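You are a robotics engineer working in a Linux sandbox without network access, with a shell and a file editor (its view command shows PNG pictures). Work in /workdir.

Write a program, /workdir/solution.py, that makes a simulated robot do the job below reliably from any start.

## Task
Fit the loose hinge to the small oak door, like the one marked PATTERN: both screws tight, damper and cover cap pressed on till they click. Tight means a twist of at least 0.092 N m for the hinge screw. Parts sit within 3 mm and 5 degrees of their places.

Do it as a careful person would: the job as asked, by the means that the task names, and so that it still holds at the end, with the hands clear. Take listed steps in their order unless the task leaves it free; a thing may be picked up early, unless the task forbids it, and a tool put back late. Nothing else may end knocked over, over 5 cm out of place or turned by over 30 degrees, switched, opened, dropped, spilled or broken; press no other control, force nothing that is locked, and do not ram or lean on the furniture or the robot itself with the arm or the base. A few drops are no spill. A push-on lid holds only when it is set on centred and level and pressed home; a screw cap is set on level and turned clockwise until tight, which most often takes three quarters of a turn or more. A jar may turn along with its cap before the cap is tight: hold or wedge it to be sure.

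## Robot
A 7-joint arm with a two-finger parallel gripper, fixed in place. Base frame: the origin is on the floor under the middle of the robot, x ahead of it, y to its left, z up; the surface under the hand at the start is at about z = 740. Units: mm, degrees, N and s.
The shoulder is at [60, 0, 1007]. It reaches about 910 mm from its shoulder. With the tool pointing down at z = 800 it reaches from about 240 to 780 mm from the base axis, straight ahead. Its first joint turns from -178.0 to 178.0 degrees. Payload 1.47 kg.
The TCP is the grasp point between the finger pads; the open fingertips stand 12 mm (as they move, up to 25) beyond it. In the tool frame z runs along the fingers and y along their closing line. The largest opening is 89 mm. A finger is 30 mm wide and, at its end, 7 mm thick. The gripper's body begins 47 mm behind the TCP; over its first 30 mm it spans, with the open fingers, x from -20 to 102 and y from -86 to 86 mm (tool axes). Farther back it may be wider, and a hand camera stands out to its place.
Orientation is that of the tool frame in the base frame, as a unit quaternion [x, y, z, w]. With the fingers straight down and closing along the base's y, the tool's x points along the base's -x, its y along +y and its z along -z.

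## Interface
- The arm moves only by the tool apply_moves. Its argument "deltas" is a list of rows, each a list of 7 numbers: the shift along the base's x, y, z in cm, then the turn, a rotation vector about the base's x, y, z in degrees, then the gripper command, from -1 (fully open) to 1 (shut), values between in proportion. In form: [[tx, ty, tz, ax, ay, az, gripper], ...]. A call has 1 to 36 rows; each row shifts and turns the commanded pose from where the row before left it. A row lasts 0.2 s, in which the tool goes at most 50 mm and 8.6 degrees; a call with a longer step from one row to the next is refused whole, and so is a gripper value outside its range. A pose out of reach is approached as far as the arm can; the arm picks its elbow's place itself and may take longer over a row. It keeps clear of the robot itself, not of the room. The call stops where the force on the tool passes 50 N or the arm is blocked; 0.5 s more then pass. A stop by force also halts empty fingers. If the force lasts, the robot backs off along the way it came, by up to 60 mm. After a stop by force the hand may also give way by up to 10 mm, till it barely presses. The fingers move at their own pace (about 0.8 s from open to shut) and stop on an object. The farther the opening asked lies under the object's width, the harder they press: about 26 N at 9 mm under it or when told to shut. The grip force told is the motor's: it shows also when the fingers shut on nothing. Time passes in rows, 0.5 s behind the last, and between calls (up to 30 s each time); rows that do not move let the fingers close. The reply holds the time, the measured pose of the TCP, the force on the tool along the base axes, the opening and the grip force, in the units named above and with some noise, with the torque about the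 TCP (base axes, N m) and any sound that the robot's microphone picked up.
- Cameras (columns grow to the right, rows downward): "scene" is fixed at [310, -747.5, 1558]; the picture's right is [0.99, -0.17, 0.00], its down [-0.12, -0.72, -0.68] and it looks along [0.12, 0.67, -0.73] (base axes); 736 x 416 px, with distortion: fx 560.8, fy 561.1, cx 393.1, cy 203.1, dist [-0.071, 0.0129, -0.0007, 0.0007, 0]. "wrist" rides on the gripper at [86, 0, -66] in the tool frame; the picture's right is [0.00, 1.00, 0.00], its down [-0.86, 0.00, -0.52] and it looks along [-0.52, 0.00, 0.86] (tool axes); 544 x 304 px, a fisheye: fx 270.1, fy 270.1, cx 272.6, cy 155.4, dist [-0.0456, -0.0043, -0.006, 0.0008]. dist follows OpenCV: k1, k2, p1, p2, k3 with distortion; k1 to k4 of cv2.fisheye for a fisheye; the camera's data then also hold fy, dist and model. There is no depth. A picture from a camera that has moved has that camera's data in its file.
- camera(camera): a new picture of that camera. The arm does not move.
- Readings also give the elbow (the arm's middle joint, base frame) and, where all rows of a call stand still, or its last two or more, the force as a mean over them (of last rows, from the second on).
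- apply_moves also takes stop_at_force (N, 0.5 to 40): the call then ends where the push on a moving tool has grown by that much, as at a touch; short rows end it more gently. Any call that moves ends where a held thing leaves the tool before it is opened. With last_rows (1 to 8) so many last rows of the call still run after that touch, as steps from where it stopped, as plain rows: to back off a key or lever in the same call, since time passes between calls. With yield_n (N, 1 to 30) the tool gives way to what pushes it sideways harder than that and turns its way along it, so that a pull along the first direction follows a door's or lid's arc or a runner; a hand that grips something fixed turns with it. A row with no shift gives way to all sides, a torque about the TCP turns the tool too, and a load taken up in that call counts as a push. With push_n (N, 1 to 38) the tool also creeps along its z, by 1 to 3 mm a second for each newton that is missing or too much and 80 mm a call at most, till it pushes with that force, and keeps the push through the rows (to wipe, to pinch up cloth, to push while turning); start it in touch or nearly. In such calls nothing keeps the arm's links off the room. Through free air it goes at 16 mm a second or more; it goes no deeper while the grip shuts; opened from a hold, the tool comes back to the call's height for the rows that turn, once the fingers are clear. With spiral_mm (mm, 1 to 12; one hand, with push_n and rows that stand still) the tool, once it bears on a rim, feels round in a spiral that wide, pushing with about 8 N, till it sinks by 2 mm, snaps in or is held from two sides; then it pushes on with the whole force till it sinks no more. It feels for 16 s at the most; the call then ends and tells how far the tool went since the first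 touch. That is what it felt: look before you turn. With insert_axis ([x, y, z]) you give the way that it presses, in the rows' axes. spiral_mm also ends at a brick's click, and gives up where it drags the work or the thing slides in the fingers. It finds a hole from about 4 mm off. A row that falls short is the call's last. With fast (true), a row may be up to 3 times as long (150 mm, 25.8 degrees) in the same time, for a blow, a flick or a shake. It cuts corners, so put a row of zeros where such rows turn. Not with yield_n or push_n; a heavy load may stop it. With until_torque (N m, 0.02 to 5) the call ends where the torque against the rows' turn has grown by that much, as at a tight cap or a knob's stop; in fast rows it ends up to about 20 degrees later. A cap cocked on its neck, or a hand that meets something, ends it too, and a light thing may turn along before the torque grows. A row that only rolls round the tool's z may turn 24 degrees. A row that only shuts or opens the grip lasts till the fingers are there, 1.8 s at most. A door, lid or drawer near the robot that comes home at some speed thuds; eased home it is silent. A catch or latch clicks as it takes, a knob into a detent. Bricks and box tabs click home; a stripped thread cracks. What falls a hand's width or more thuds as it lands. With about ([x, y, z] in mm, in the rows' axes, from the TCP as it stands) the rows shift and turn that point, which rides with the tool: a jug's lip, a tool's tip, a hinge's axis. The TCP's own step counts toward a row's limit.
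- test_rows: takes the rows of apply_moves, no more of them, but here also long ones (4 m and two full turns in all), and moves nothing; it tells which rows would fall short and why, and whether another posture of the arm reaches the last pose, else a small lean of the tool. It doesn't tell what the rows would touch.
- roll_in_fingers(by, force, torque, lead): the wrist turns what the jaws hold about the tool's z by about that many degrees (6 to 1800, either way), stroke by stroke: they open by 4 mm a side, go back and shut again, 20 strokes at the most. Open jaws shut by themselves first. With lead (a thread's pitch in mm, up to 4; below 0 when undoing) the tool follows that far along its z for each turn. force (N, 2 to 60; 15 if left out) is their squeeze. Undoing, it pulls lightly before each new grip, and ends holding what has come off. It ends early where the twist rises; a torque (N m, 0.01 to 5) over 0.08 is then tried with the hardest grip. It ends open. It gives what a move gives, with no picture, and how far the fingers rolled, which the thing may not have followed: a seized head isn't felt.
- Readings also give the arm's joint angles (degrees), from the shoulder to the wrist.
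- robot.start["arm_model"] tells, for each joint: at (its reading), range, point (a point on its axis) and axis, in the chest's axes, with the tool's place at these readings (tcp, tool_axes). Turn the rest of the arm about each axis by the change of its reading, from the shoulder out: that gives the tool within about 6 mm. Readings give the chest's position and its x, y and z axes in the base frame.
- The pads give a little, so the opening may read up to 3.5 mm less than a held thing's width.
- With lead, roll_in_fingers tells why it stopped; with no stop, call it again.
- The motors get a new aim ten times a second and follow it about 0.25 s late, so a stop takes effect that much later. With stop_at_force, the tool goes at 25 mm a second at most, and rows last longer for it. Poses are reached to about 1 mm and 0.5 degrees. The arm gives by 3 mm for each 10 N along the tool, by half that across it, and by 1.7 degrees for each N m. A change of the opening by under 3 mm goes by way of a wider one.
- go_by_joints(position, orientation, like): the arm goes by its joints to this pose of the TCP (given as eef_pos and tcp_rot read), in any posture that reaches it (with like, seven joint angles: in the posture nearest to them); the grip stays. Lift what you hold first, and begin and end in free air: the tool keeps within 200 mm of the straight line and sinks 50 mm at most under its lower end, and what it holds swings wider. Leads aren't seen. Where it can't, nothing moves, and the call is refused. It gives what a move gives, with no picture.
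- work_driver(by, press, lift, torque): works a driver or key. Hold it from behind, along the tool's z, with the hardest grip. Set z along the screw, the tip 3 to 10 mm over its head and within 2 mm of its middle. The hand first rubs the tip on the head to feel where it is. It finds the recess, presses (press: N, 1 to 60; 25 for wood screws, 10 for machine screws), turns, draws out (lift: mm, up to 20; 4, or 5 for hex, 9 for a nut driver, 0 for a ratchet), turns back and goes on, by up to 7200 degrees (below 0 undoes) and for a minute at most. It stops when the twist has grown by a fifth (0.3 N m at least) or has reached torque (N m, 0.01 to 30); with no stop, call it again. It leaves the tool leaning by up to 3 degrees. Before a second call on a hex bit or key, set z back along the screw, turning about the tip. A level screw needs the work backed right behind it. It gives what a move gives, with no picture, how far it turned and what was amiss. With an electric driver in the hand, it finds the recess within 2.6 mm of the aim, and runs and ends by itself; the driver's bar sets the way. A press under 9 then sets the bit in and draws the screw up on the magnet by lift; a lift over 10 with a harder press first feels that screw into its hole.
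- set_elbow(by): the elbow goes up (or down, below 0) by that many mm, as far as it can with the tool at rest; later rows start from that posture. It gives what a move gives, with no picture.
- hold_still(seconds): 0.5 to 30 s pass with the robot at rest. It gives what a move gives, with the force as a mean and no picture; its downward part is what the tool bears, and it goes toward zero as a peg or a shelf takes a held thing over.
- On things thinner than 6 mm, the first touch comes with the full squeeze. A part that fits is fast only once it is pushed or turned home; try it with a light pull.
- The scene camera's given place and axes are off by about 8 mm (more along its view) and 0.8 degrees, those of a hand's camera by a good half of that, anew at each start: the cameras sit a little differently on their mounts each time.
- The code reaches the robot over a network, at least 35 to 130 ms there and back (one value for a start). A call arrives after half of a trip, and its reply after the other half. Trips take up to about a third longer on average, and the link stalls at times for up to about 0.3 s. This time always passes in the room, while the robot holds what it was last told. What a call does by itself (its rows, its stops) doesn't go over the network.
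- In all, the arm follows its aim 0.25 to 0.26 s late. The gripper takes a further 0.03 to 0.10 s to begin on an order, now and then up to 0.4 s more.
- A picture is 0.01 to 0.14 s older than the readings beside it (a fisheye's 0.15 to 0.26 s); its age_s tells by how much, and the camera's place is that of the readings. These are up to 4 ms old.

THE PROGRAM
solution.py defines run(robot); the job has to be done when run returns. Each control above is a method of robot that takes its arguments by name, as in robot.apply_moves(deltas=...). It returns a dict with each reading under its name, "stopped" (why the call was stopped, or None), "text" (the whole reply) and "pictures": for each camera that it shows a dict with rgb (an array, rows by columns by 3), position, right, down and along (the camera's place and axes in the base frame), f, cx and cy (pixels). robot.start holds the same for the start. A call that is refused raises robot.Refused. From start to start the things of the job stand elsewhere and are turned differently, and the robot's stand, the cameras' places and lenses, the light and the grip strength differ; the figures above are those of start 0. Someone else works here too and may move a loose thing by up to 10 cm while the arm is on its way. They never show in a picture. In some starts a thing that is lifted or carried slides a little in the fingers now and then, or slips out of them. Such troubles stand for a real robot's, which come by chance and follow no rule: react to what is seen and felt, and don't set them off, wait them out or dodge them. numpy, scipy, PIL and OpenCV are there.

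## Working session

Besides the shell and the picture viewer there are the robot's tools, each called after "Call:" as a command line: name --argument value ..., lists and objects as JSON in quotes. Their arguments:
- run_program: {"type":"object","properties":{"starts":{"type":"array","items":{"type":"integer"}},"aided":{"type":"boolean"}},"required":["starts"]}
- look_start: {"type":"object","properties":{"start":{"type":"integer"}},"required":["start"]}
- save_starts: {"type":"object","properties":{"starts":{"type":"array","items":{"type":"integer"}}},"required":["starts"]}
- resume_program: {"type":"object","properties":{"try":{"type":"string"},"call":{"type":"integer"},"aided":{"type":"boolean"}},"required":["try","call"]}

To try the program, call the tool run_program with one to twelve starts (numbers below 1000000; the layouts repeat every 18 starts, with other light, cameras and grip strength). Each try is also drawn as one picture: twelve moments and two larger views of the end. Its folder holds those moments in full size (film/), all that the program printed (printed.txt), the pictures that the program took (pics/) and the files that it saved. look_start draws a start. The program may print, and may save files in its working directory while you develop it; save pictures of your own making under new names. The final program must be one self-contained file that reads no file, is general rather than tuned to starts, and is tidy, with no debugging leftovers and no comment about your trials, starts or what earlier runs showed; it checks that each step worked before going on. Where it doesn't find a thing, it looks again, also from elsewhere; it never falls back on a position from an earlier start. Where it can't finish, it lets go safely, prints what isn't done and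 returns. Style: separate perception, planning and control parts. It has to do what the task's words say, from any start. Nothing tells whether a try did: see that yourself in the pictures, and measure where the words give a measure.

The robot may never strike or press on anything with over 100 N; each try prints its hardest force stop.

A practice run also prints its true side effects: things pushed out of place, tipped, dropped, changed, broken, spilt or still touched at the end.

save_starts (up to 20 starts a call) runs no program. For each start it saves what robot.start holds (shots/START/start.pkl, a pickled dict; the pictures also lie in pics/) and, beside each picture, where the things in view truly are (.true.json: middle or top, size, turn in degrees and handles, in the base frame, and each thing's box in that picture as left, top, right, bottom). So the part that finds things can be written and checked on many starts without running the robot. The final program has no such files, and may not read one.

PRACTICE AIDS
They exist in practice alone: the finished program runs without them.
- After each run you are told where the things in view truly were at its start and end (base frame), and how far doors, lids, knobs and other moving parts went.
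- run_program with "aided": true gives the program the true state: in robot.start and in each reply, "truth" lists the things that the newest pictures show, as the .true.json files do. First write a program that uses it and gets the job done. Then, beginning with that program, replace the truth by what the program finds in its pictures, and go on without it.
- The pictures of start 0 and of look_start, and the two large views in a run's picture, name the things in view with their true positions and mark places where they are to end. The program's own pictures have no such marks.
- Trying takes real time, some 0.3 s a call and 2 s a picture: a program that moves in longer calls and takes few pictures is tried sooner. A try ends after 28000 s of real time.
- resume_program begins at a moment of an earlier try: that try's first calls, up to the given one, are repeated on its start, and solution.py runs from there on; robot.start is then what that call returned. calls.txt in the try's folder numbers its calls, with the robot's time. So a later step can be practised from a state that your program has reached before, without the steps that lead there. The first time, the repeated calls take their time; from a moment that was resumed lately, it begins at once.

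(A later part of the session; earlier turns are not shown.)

View /workdir/pics/scene0.png

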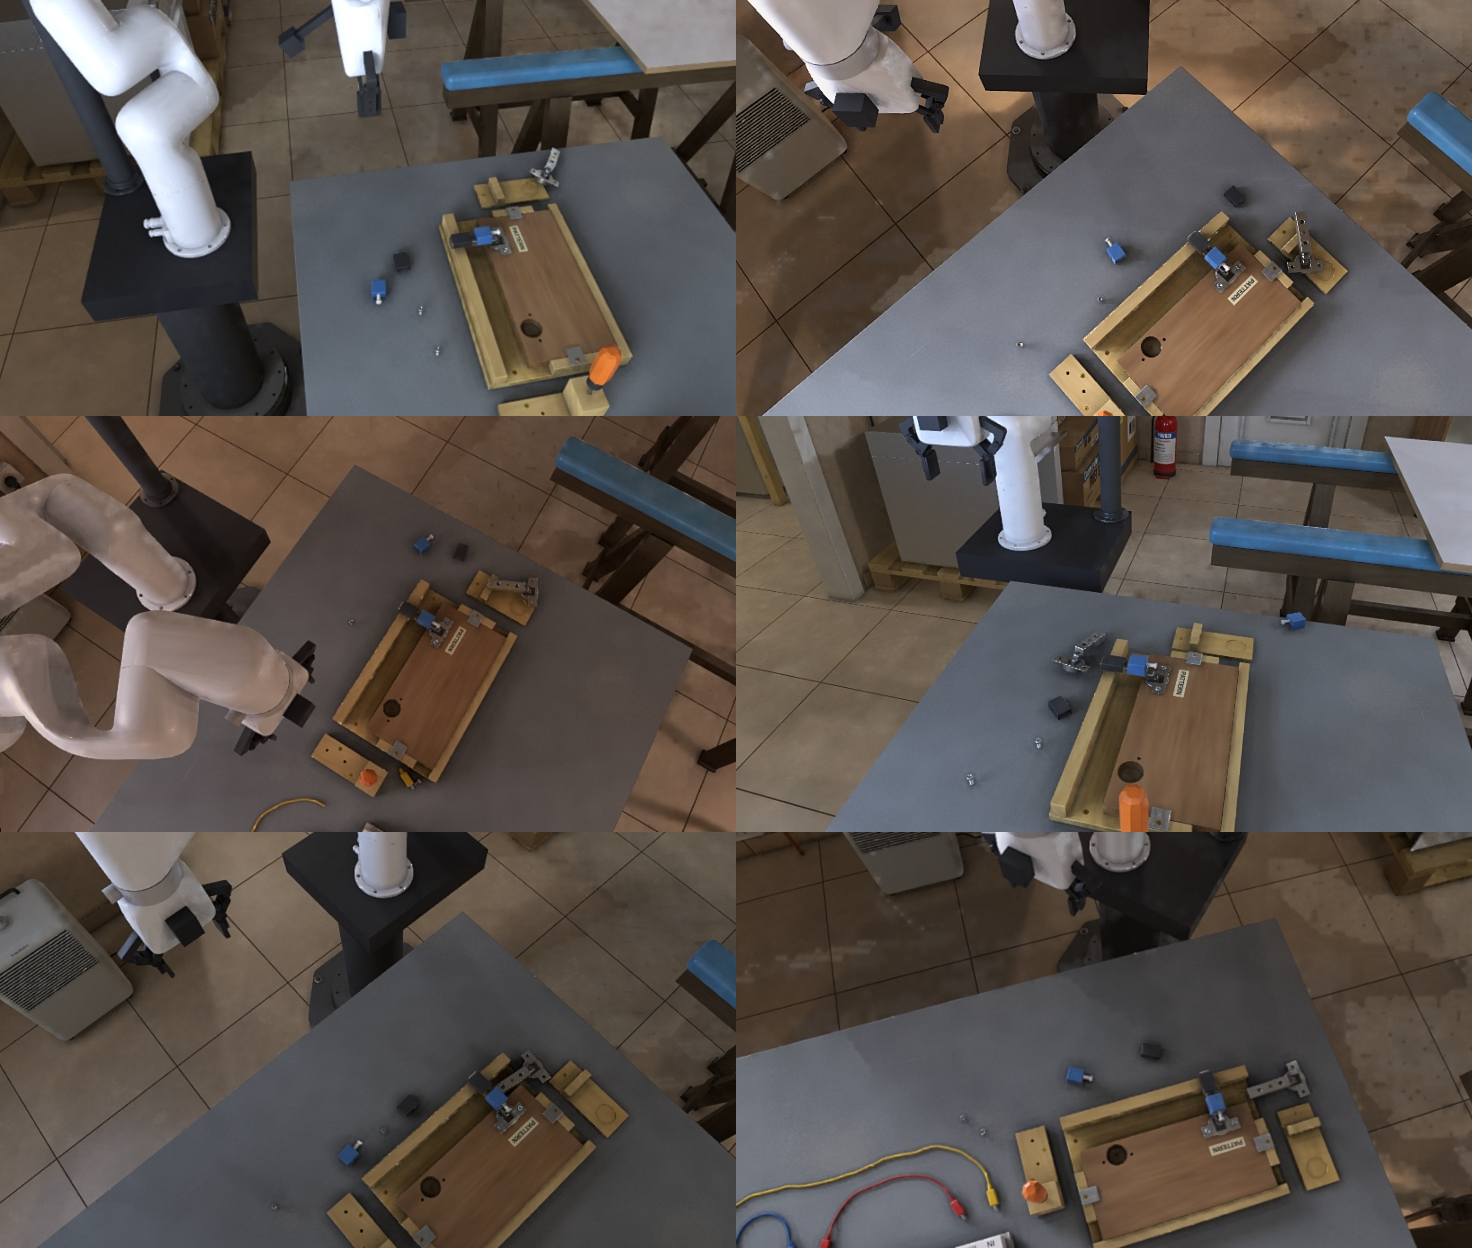

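View /workdir/pics/scene1.png

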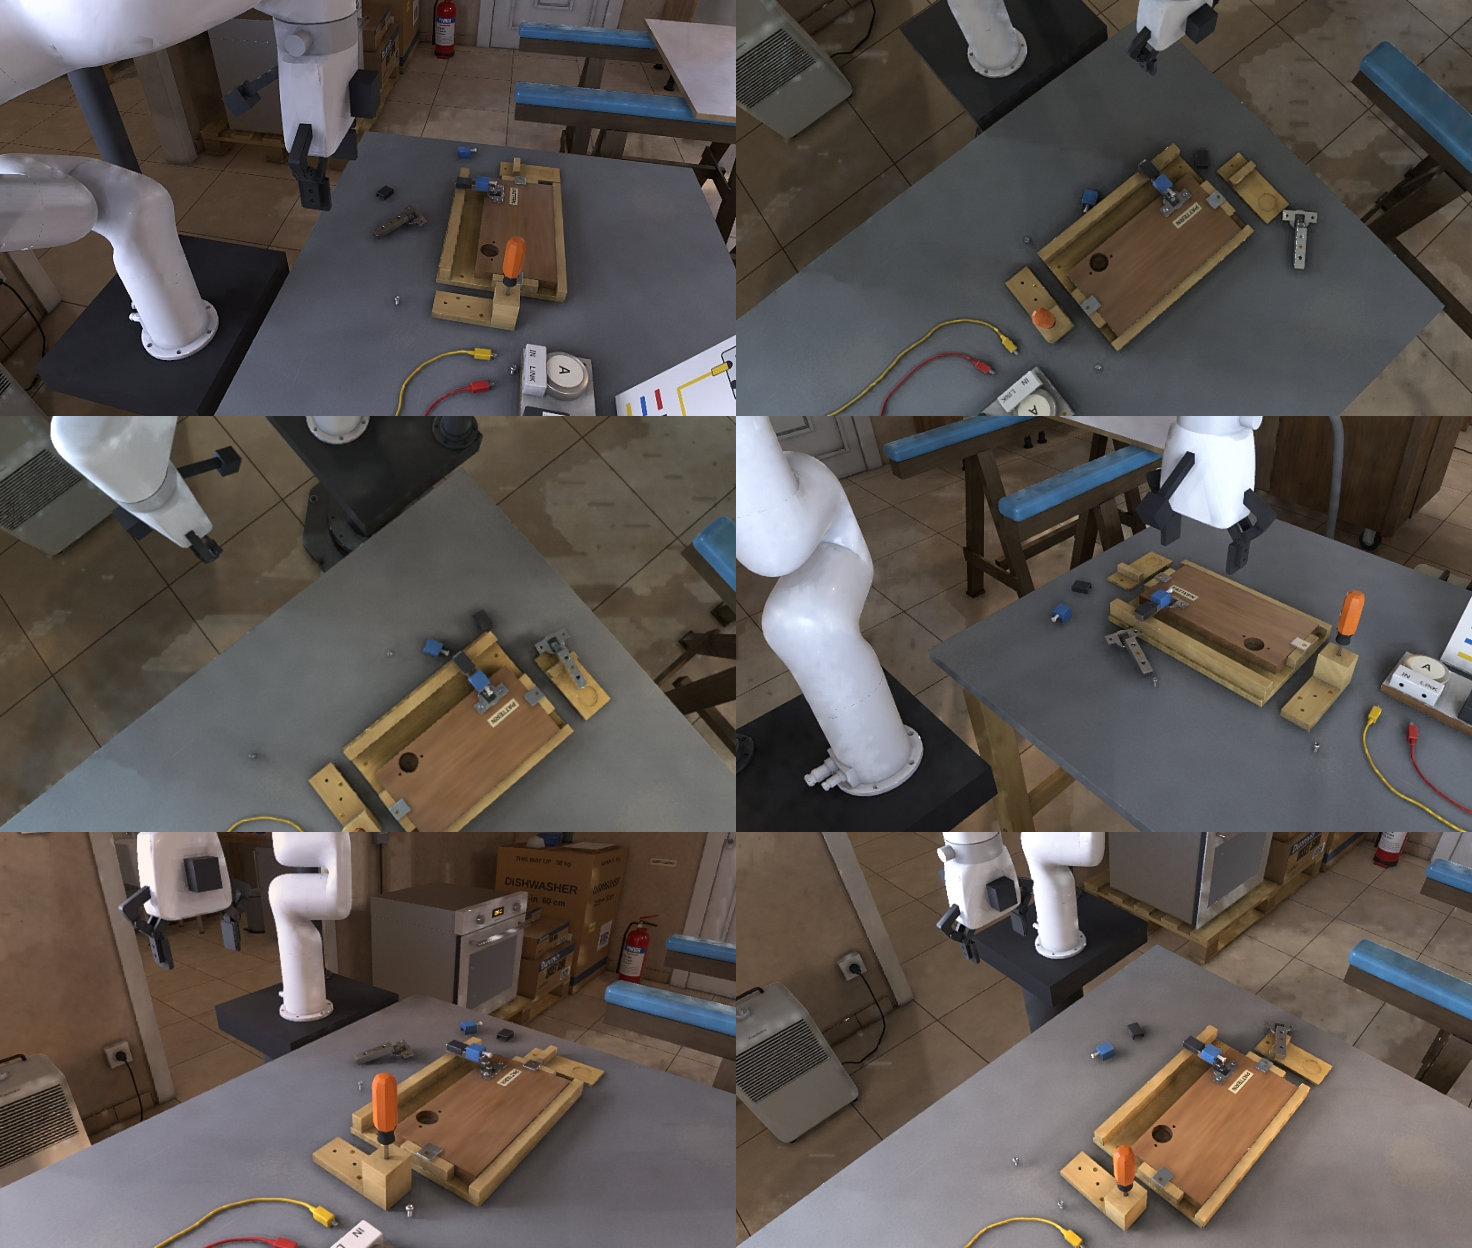

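View /workdir/pics/scene2.png

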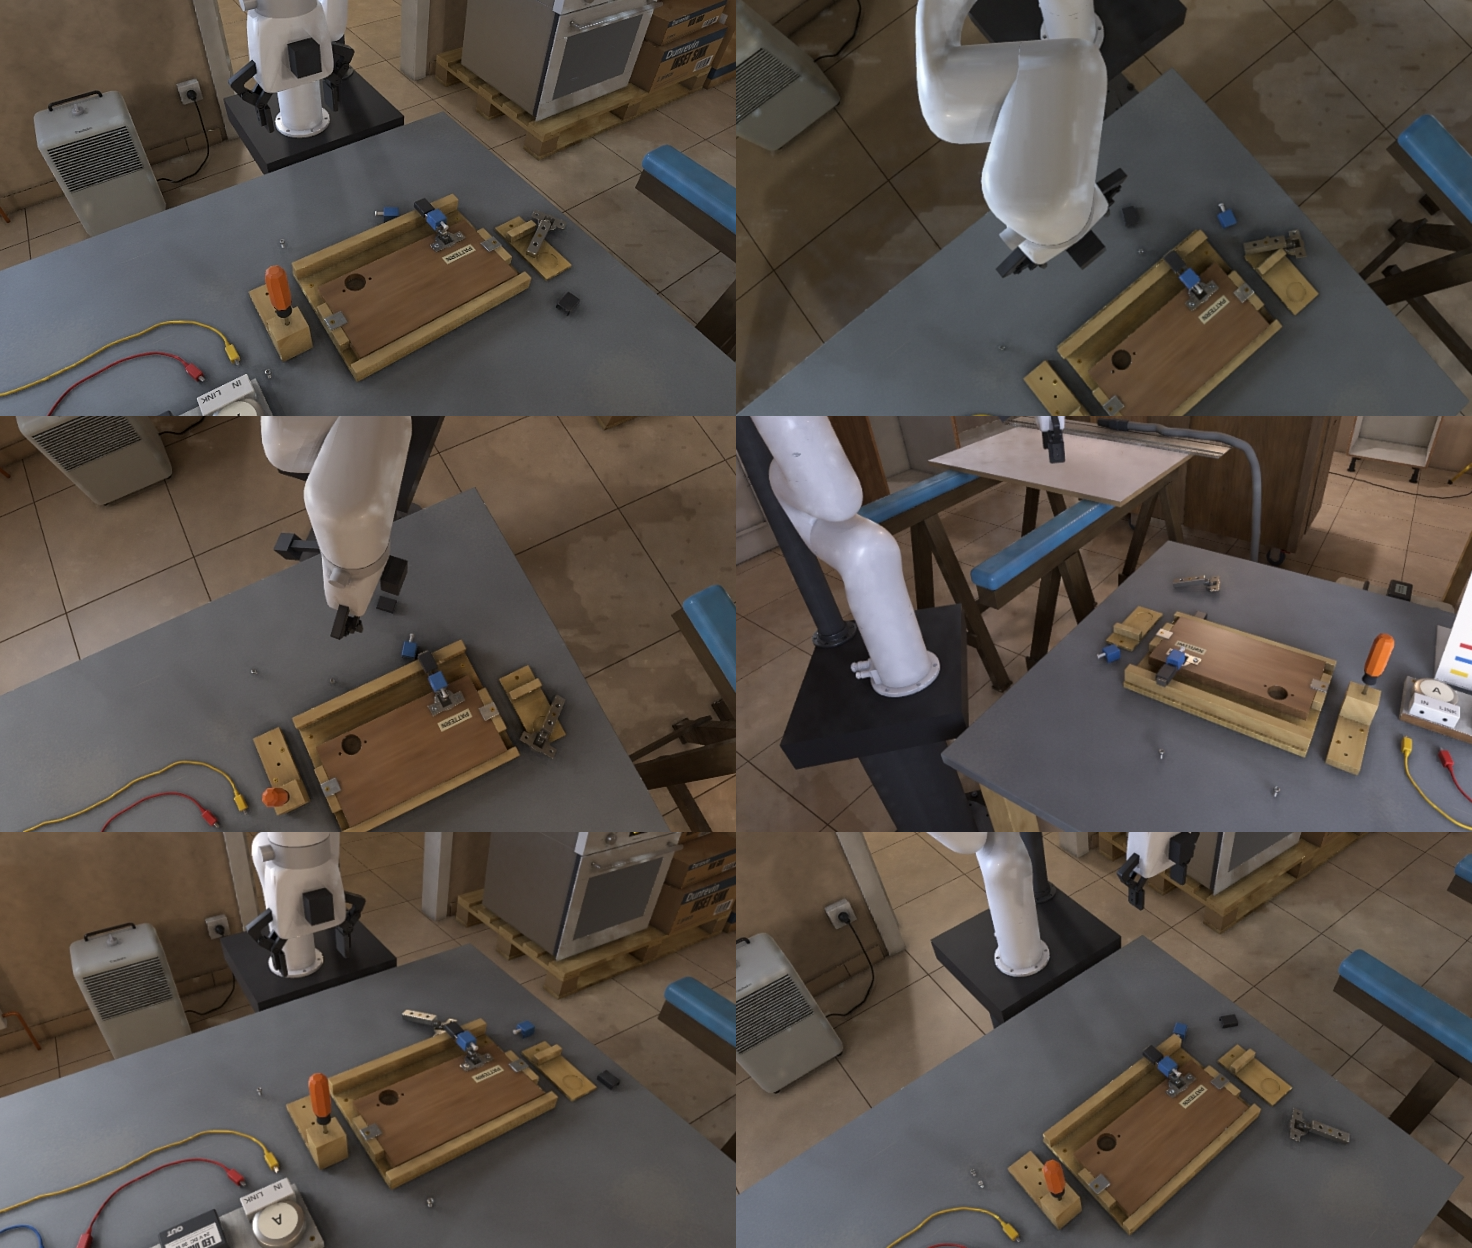

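View /workdir/pics/wrist0.png

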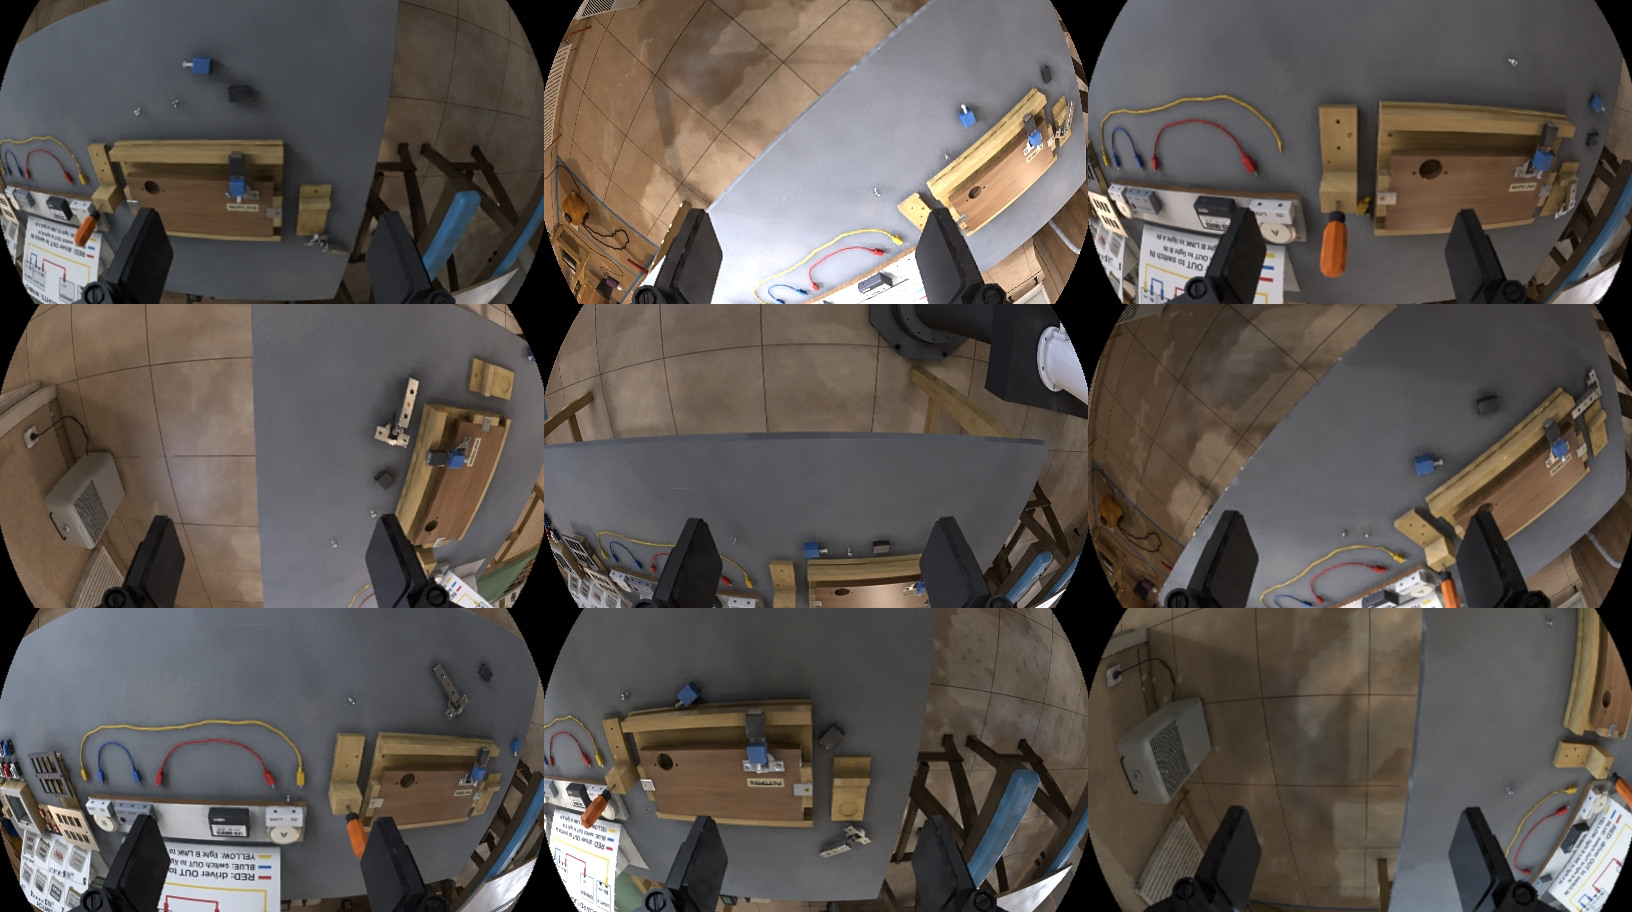

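View /workdir/pics/wrist1.png

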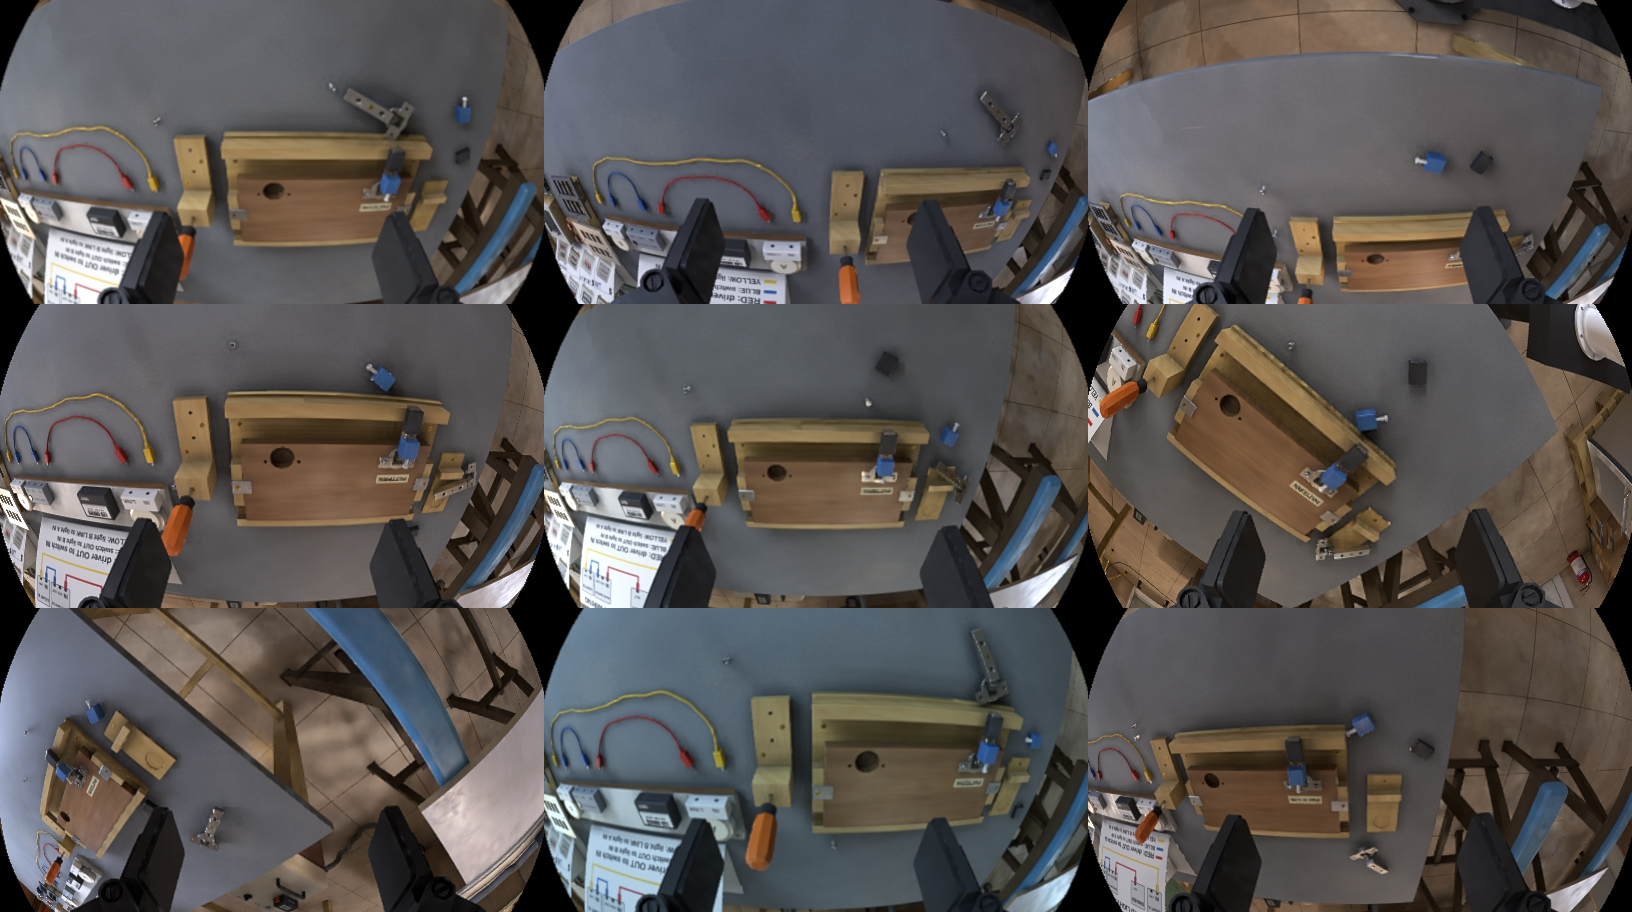

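```bash
cd /workdir; cat > solution.py <<'E'
import numpy as np, pickle, os, sys, time
from scipy.spatial.transform import Rotation as Rot
def down(yaw, pitch=0):
    R0=np.array([[-1,0,0],[0,1,0],[0,0,-1.]])
    return Rot.from_euler('z',yaw,degrees=True).as_matrix()@R0@Rot.from_euler('y',pitch,degrees=True).as_matrix()
class A:
    def __init__(s,robot):
        s.r=robot; s.last=robot.start; s.p=np.array(s.last['eef_pos']); s.R=Rot.from_quat(s.last['tcp_rot']).as_matrix(); s.g=-1
    def go(s,p,R,**k):
        p=np.array(p,float); d=p-s.p; w=Rot.from_matrix(R@s.R.T).as_rotvec(degrees=True)
        n=int(max(1,np.ceil(np.linalg.norm(d)/45),np.ceil(np.linalg.norm(w)/8)))
        s.last=s.r.apply_moves(deltas=[[*(d/n/10),*(w/n),s.g]]*n+[[0]*6+[s.g]]*2,**k)
        s.p=p;s.R=R
        return s.last
def run(robot):
    print(os.getcwd(), [m for m in dir(robot) if not m.startswith('_')])
    print(robot.start.get('truth'))
    a=A(robot); out=[]
    for p,R in [((442,-249,860),down(0)),((442,-249,790),down(0)),((442,-249,790),down(0,-25)),((378,-204,800),down(0)),((378,-204,800),down(80)),((430,-141,790),down(0)),((430,-141,790),down(80)),((520,-100,900),down(0)),((600,-70,850),down(0)),((600,-70,850),down(80)),((600,-70,850),down(-80)),((600,-280,850),down(0)),((600,-200,900),down(0)),((760,46,830),down(0,-15)),((600,-200,1000),down(0,20))]:
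        t=time.time()
        r=a.go(p,R)
        print(time.time()-t,p,r['text'],r['pictures'].keys(),r.keys())
        r=robot.camera(camera='wrist')
        print(r['text'],r.keys(),r.get('truth'))
        out.append(r)
    pickle.dump(out,open('out.pkl','wb'))
E
```

```text
(no output)
```

Call:
run_program --starts '[0]' --aided true

```text
start 0: the program ran to its end; ended at 42 s after 30 calls; force stops 0; side effects: none; picture: runs/002_start0/film.png
truly, at the start (base frame, mm): loose cup hinge middle [778.0, 46.0, 752.0], turned 144.0 degrees; hinge screw middle [442.0, -249.0, 748.0], turned -101.0 degrees; hinge screw middle [452.0, -327.0, 748.0], turned 121.0 degrees; clip-on damper middle [378.0, -204.0, 750.0], turned 170.0 degrees; hinge cover cap middle [430.0, -141.0, 746.0], turned 5.0 degrees
truly, at the end (base frame, mm): loose cup hinge middle [778.0, 46.0, 752.0], turned 144.0 degrees; hinge screw middle [442.0, -249.0, 748.0], turned -101.0 degrees; hinge screw middle [452.0, -327.0, 748.0], turned 121.0 degrees; clip-on damper middle [378.0, -204.0, 750.0], turned 170.0 degrees; hinge cover cap middle [430.0, -141.0, 746.0], turned 5.0 degrees; orange cross screwdriver middle [639.0, -455.0, 833.0], turned 0.0 degrees; yellow plug middle [612.0, -541.0, 746.0], turned -176.0 degrees
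: [64.0, 107.0, 33.0], 'yaw': 144.0, 'tilt': 20, 'foot_top_z': [716.0, 788.0]}, {'name': 'hinge screw', 'centre': [442.0, -249.0, 748.0], 'size': [9.0, 9.0, 17.0], 'yaw': -101.0, 'tilt': 0, 'foot_top_z': [740.0, 757.0]}, {'name': 'hinge screw', 'centre': [452.0, -327.0, 748.0], 'size': [9.0, 9.0, 17.0], 'yaw': 121.0, 'tilt': 0, 'foot_top_z': [740.0, 757.0]}, {'name': 'clip-on damper', 'centre': [378.0, -204.0, 750.0], 'size': [24.0, 44.0, 21.0], 'yaw': 170.0, 'tilt': 0, 'foot_top_z': [740.0, 761.0]}, {'name': 'hinge cover cap', 'centre': [430.0, -141.0, 746.0], 'size': [24.0, 34.0, 13.0], 'yaw': 5.0, 'tilt': 0, 'foot_top_z': [740.0, 753.0]}]
1.026369571685791 (600, -200, 1000) clock: 42.1
eef_pos: [599.2, -197.8, 1000.7]
tcp_rot: [-0.287, 0.942, 0.05, -0.166]
wrist_force: [0.7, -0.2, 0.6]
mean force: [-0.37, -0.13, 0.13]
torque: [-0.02, 0.01, -0.01]
finger_gap: 88.8
grasp_force: 0.1
joint angles: [8.1, 70.4, -101.7, 42.7, 69.4, 127.1, 100.8]
elbow: [337.2, -12.5, 1112.9]
joints allow a turn about the tool's z of: [70.0, -280.0]
chest position: [-0.2, 0.0, 1007.0]
chest axes: [[1.0, -0.0001, 0.0], [0.0001, 1.0, 0.0], [0.0, 0.0, 1.0]] dict_keys([]) dict_keys(['stopped', 'text', 'clock', 'eef_pos', 'tcp_rot', 'wrist_force', 'mean force', 'torque', 'finger_gap', 'grasp_force', 'joint angles', 'elbow', "joints allow a turn about the tool's z of", 'chest position', 'chest axes', 'truth', 'pictures'])
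taken dict_keys(['stopped', 'text', 'taken', 'truth', 'pictures']) [{'name': 'loose cup hinge', 'centre': [778.0, 46.0, 752.0], 'size': [64.0, 107.0, 33.0], 'yaw': 144.0, 'tilt': 20, 'foot_top_z': [716.0, 788.0]}, {'name': 'hinge screw', 'centre': [442.0, -249.0, 748.0], 'size': [9.0, 9.0, 17.0], 'yaw': -101.0, 'tilt': 0, 'foot_top_z': [740.0, 757.0]}, {'name': 'hinge screw', 'centre': [452.0, -327.0, 748.0], 'size': [9.0, 9.0, 17.0], 'yaw': 121.0, 'tilt': 0, 'foot_top_z': [740.0, 757.0]}, {'name': 'clip-on damper', 'centre': [378.0, -204.0, 750.0], 'size': [24.0, 44.0, 21.0], 'yaw': 170.0, 'tilt': 0, 'foot_top_z': [740.0, 761.0]}, {'name': 'hinge cover cap', 'centre': [430.0, -141.0, 746.0], 'size': [24.0, 34.0, 13.0], 'yaw': 5.0, 'tilt': 0, 'foot_top_z': [740.0, 753.0]}, {'name': 'orange cross screwdriver', 'centre': [639.0, -455.0, 833.0], 'size': [29.0, 29.0, 174.0], 'yaw': 0.0, 'tilt': 1, 'foot_top_z': [746.0, 920.0]}, {'name': 'yellow plug', 'centre': [612.0, -541.0, 746.0], 'size': [13.0, 13.0, 46.0], 'yaw': -176.0, 'tilt': 90, 'foot_top_z': [740.0, 753.0]}]
```

```bash
cd /workdir; ls -R runs | head -70; cut -c1-200 runs/002_start0/printed.txt | grep -v -e chest -e taken -e elbow -e finger -e grasp | head -100; cat runs/002_start0/calls.txt | cut -c1-200| head; pip list 2>/dev/null; which gcc g++ cc; free -g
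```

```text
runs:
002_start0

runs/002_start0:
calls.txt
film
film.png
out.pkl
pics
printed.txt
solution.py

runs/002_start0/film:
00_0s.png
01_6s.png
02_6s.png
03_11s.png
04_18s.png
05_23s.png
06_23s.png
07_31s.png
08_37s.png
09_42s.png
10_42s.png
11_42s.png

runs/002_start0/pics:
000_scene.json
000_scene.png
000_wrist.json
000_wrist.png
002_wrist.json
002_wrist.png
004_wrist.json
004_wrist.png
007_wrist.json
007_wrist.png
009_wrist.json
009_wrist.png
012_wrist.json
012_wrist.png
014_wrist.json
014_wrist.png
017_wrist.json
017_wrist.png
019_wrist.json
019_wrist.png
022_wrist.json
022_wrist.png
024_wrist.json
024_wrist.png
027_wrist.json
027_wrist.png
029_wrist.json
029_wrist.png
032_wrist.json
032_wrist.png
034_wrist.json
034_wrist.png
037_wrist.json
037_wrist.png
/workdir/runs/002_start0 ['Refused', 'start']
[{'name': 'loose cup hinge', 'centre': [778.0, 46.0, 752.0], 'size': [64.0, 107.0, 33.0], 'yaw': 144.0, 'tilt': 20, 'foot_top_z': [716.0, 788.0]}, {'name': 'hinge screw', 'centre': [442.0, -249.0, 748
0.9821553230285645 (442, -249, 860) clock: 2.4
eef_pos: [441.6, -248.4, 860.4]
tcp_rot: [0.0, 1.0, 0.0, 0.0]
wrist_force: [0.0, -0.2, -0.2]
mean force: [0.2, -0.54, -0.62]
torque: [0.01, 0.01, 0.0]
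joint angles: [-42.3, 5.8, 9.4, 129.0, -1.3, 45.3, 147.9]
joints allow a turn about the tool's z of: [20.0, -320.0]
0.6139271259307861 (442, -249, 790) clock: 3.9
eef_pos: [442.8, -248.2, 791.2]
tcp_rot: [0.0, 1.0, 0.0, 0.0]
wrist_force: [0.1, -1.0, -0.2]
mean force: [0.31, 0.14, -0.33]
torque: [0.01, 0.05, -0.01]
joint angles: [-41.0, 14.5, 8.0, 131.4, -3.6, 34.3, 149.6]
joints allow a turn about the tool's z of: [30.0, -360.0]
0.6916487216949463 (442, -249, 790) clock: 5.8
eef_pos: [442.1, -248.9, 790.6]
tcp_rot: [0.001, 0.976, 0.0, 0.217]
wrist_force: [-0.5, -0.8, -0.4]
mean force: [-0.02, 0.03, -0.07]
torque: [0.02, -0.01, 0.03]
joint angles: [-69.4, 12.7, 37.6, 144.2, 51.8, 7.6, 95.8]
joints allow a turn about the tool's z of: [80.0, -360.0]
0.7279391288757324 (378, -204, 800) clock: 7.8
eef_pos: [378.2, -204.2, 801.5]
tcp_rot: [-0.001, 1.0, 0.001, 0.002]
wrist_force: [-0.5, -0.8, -0.5]
mean force: [-0.64, 0.37, -0.35]
torque: [0.0, 0.02, 0.02]
joint angles: [-52.0, 0.8, 19.2, 147.7, -0.2, 31.5, 147.3]
joints allow a turn about the tool's z of: [20.0, -320.0]
1.214106559753418 (378, -204, 800) clock: 11.1
eef_pos: [377.5, -204.2, 800.2]
tcp_rot: [-0.643, 0.766, 0.001, -0.001]
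wrist_force: [-0.1, 0.5, -0.2]
mean force: [0.11, 0.4, -0.15]
torque: [0.0, 0.02, 0.04]
joint angles: [-50.7, 1.0, 17.9, 147.7, -0.6, 31.4, 67.7]
joints allow a turn about the tool's z of: [100.0, -240.0]
1.4397594928741455 (430, -141, 790) clock: 14.4
eef_pos: [430.2, -140.2, 790.3]
tcp_rot: [0.001, 1.0, -0.001, -0.001]
wrist_force: [-0.3, 0.6, 0.3]
mean force: [0.09, 0.25, 0.24]
torque: [-0.03, -0.01, 0.01]
joint angles: [-38.5, 5.8, 17.5, 144.1, -3.7, 30.5, 162.2]
joints allow a turn about the tool's z of: [10.0, -360.0]
1.234318733215332 (430, -141, 790) clock: 17.7
eef_pos: [429.8, -141.8, 790.8]
tcp_rot: [-0.642, 0.767, -0.002, -0.001]
wrist_force: [0.4, 0.0, 0.5]
mean force: [-0.09, -0.12, -0.43]
torque: [0.01, 0.03, -0.02]
joint angles: [-48.9, 6.1, 27.4, 144.3, -5.9, 30.3, 83.6]
joints allow a turn about the tool's z of: [90.0, -300.0]
1.2018582820892334 (520, -100, 900) clock: 21.0
eef_pos: [521.1, -101.2, 900.4]
tcp_rot: [0.001, 1.0, 0.0, 0.001]
wrist_force: [0.5, -0.9, -0.4]
mean force: [-0.08, 0.13, 0.09]
torque: [0.01, 0.0, -0.02]
joint angles: [-37.4, 5.3, 25.5, 122.9, -2.8, 52.3, 169.8]
joints allow a turn about the tool's z of: [0.0, -360.0]
0.6322369575500488 (600, -70, 850) clock: 22.7
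eef_pos: [601.9, -69.1, 850.3]
tcp_rot: [0.001, 1.0, 0.0, 0.001]
wrist_force: [-0.6, -0.2, 0.4]
mean force: [0.06, -0.1, 0.03]
torque: [0.0, -0.01, -0.01]
joint angles: [-14.7, 22.2, 8.2, 108.3, -4.0, 49.7, 175.5]
joints allow a turn about the tool's z of: [0.0, -360.0]
1.2930526733398438 (600, -70, 850) clock: 26.1
eef_pos: [599.7, -71.1, 849.8]
tcp_rot: [-0.644, 0.765, -0.001, 0.001]
wrist_force: [0.0, 0.3, 1.0]
mean force: [0.03, 0.06, 0.24]
torque: [0.01, 0.01, 0.02]
joint angles: [-24.2, 22.7, 18.3, 108.7, -9.2, 49.8, 98.6]
joints allow a turn about the tool's z of: [80.0, -300.0]
1.9636943340301514 (600, -70, 850) clock: 31.1
eef_pos: [599.7, -72.3, 849.6]
tcp_rot: [0.393, 0.92, -0.002, -0.001]
wrist_force: [0.0, 0.2, 0.1]
torque: [-0.02, -0.01, -0.01]
joint angles: [51.9, 88.5, -101.7, 102.3, 85.8, 101.1, 175.4]
out of reach, approached as far as the arm can: row 17 (row 17: joint 7 at its end (1 is at the shoulder); short by 0.0 mm and 3.0 degrees)
joints allow a turn about the tool's z of: [0.0, -350.0]
1.5271103382110596 (600, -280, 850) clock: 35.2
eef_pos: [600.5, -280.0, 849.1]
tcp_rot: [-0.292, 0.956, 0.001, 0.001]
wrist_force: [0.0, -0.3, 0.1]
mean force: [0.22, -0.18, 0.35]
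torque: [-0.01, 0.01, -0.04]
joint angles: [21.6, 84.4, -97.4, 85.0, 85.2, 97.9, 81.9]
joints allow a turn about the tool's z of: [90.0, -260.0]
0.5895819664001465 (600, -200, 900) clock: 36.9
eef_pos: [599.8, -200.6, 900.0]
1 2.4 s apply_moves
2 2.5 s camera
3 3.9 s apply_moves
4 4.0 s camera
5 5.8 s apply_moves
6 5.9 s camera
7 7.8 s apply_moves
8 7.9 s camera
9 11.1 s apply_moves
10 11.2 s camera
               total        used        free      shared  buff/cache   available
Mem:               3           0           3           0           0           3
Swap:              0           0           0which: no gcc in (/usr/local/sbin:/usr/local/bin:/usr/sbin:/usr/bin:/sbin:/bin)
which: no g++ in (/usr/local/sbin:/usr/local/bin:/usr/sbin:/usr/bin:/sbin:/bin)
which: no cc in (/usr/local/sbin:/usr/local/bin:/usr/sbin:/usr/bin:/sbin:/bin)
```

View /workdir/runs/002_start0/film.png

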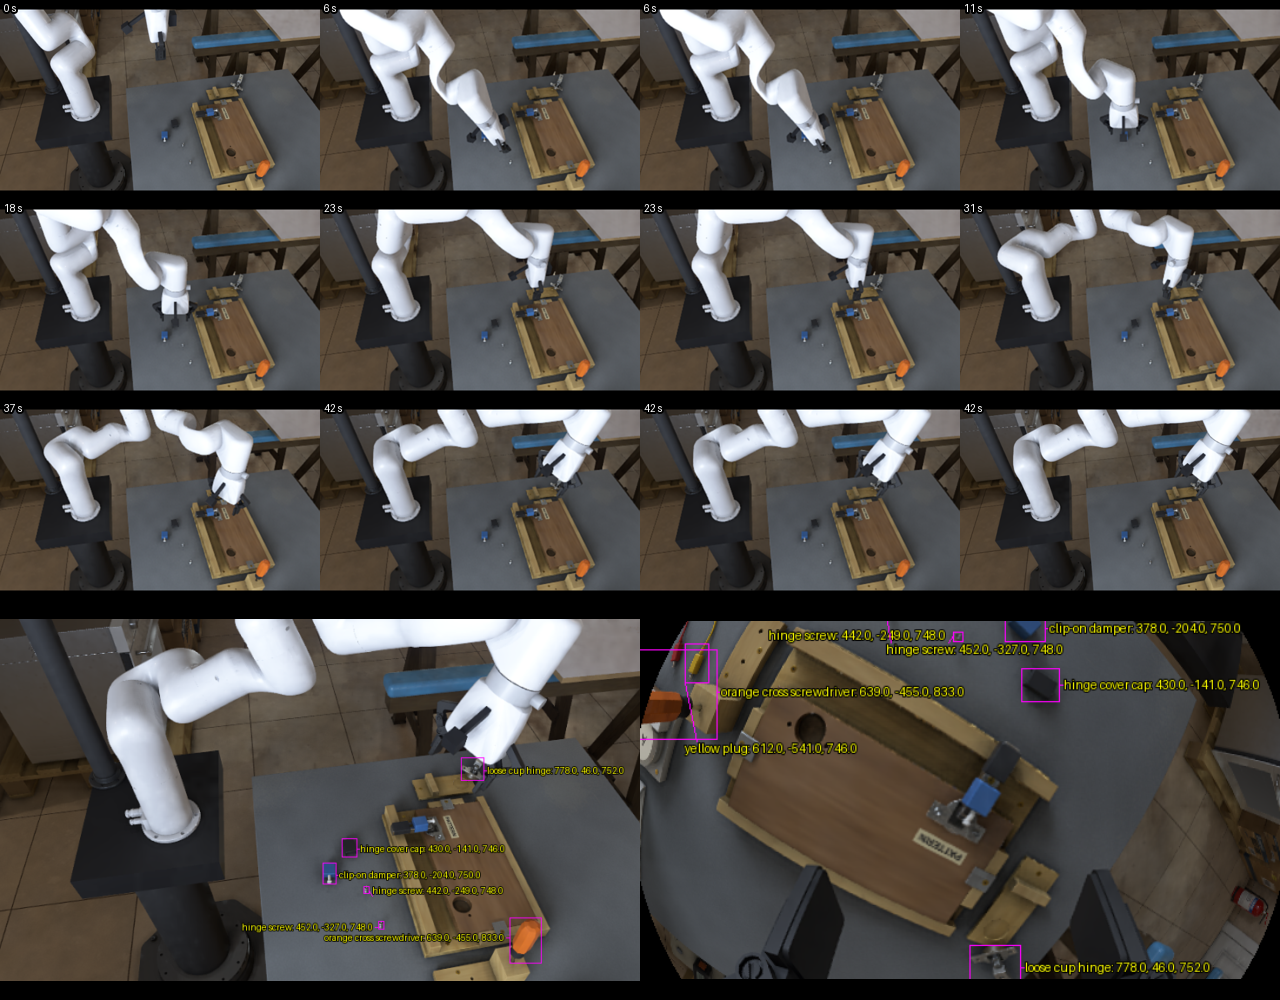

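```bash
cd /workdir; cat > mont.py <<'E'
import sys,glob,cv2,numpy as np
# usage: mont.py rundir out i0 i1 cols scale [x0 y0 x1 y1]
d,out,i0,i1,cols,sc=sys.argv[1:7]
fs=sorted(glob.glob(d+'/pics/*_wrist.png'),key=lambda f:int(f.split('/')[-1].split('_')[0]))[int(i0):int(i1)]
ims=[]
for k,f in enumerate(fs):
    im=cv2.imread(f)
    if len(sys.argv)>7:
        x0,y0,x1,y1=map(int,sys.argv[7:11]); im=im[y0:y1,x0:x1]
    im=cv2.resize(im,None,fx=float(sc),fy=float(sc),interpolation=cv2.INTER_CUBIC)
    im=(255*(im/255.)**0.75).astype(np.uint8)
    cv2.putText(im,f"{k+int(i0)}:"+f.split('/')[-1].split('_')[0],(3,14),0,0.5,(0,255,255),1)
    ims.append(im)
c=int(cols)
while len(ims)%c: ims.append(ims[0]*0)
cv2.imwrite(out,np.vstack([np.hstack(ims[i:i+c]) for i in range(0,len(ims),c)]))
E
python3 mont.py runs/002_start0 pics/a.png 1 16 3 1; python3 -c "
import pkgutil;print([m.name for m in pkgutil.iter_modules() if 'site-packages' in str(m.module_finder)])"
```

```text
['OpenGL', 'PIL', 'absl', 'etils', 'fsspec', 'glfw', 'importlib_resources', 'mujoco', 'numpy', 'scipy', 'typing_extensions', 'zipp']
```

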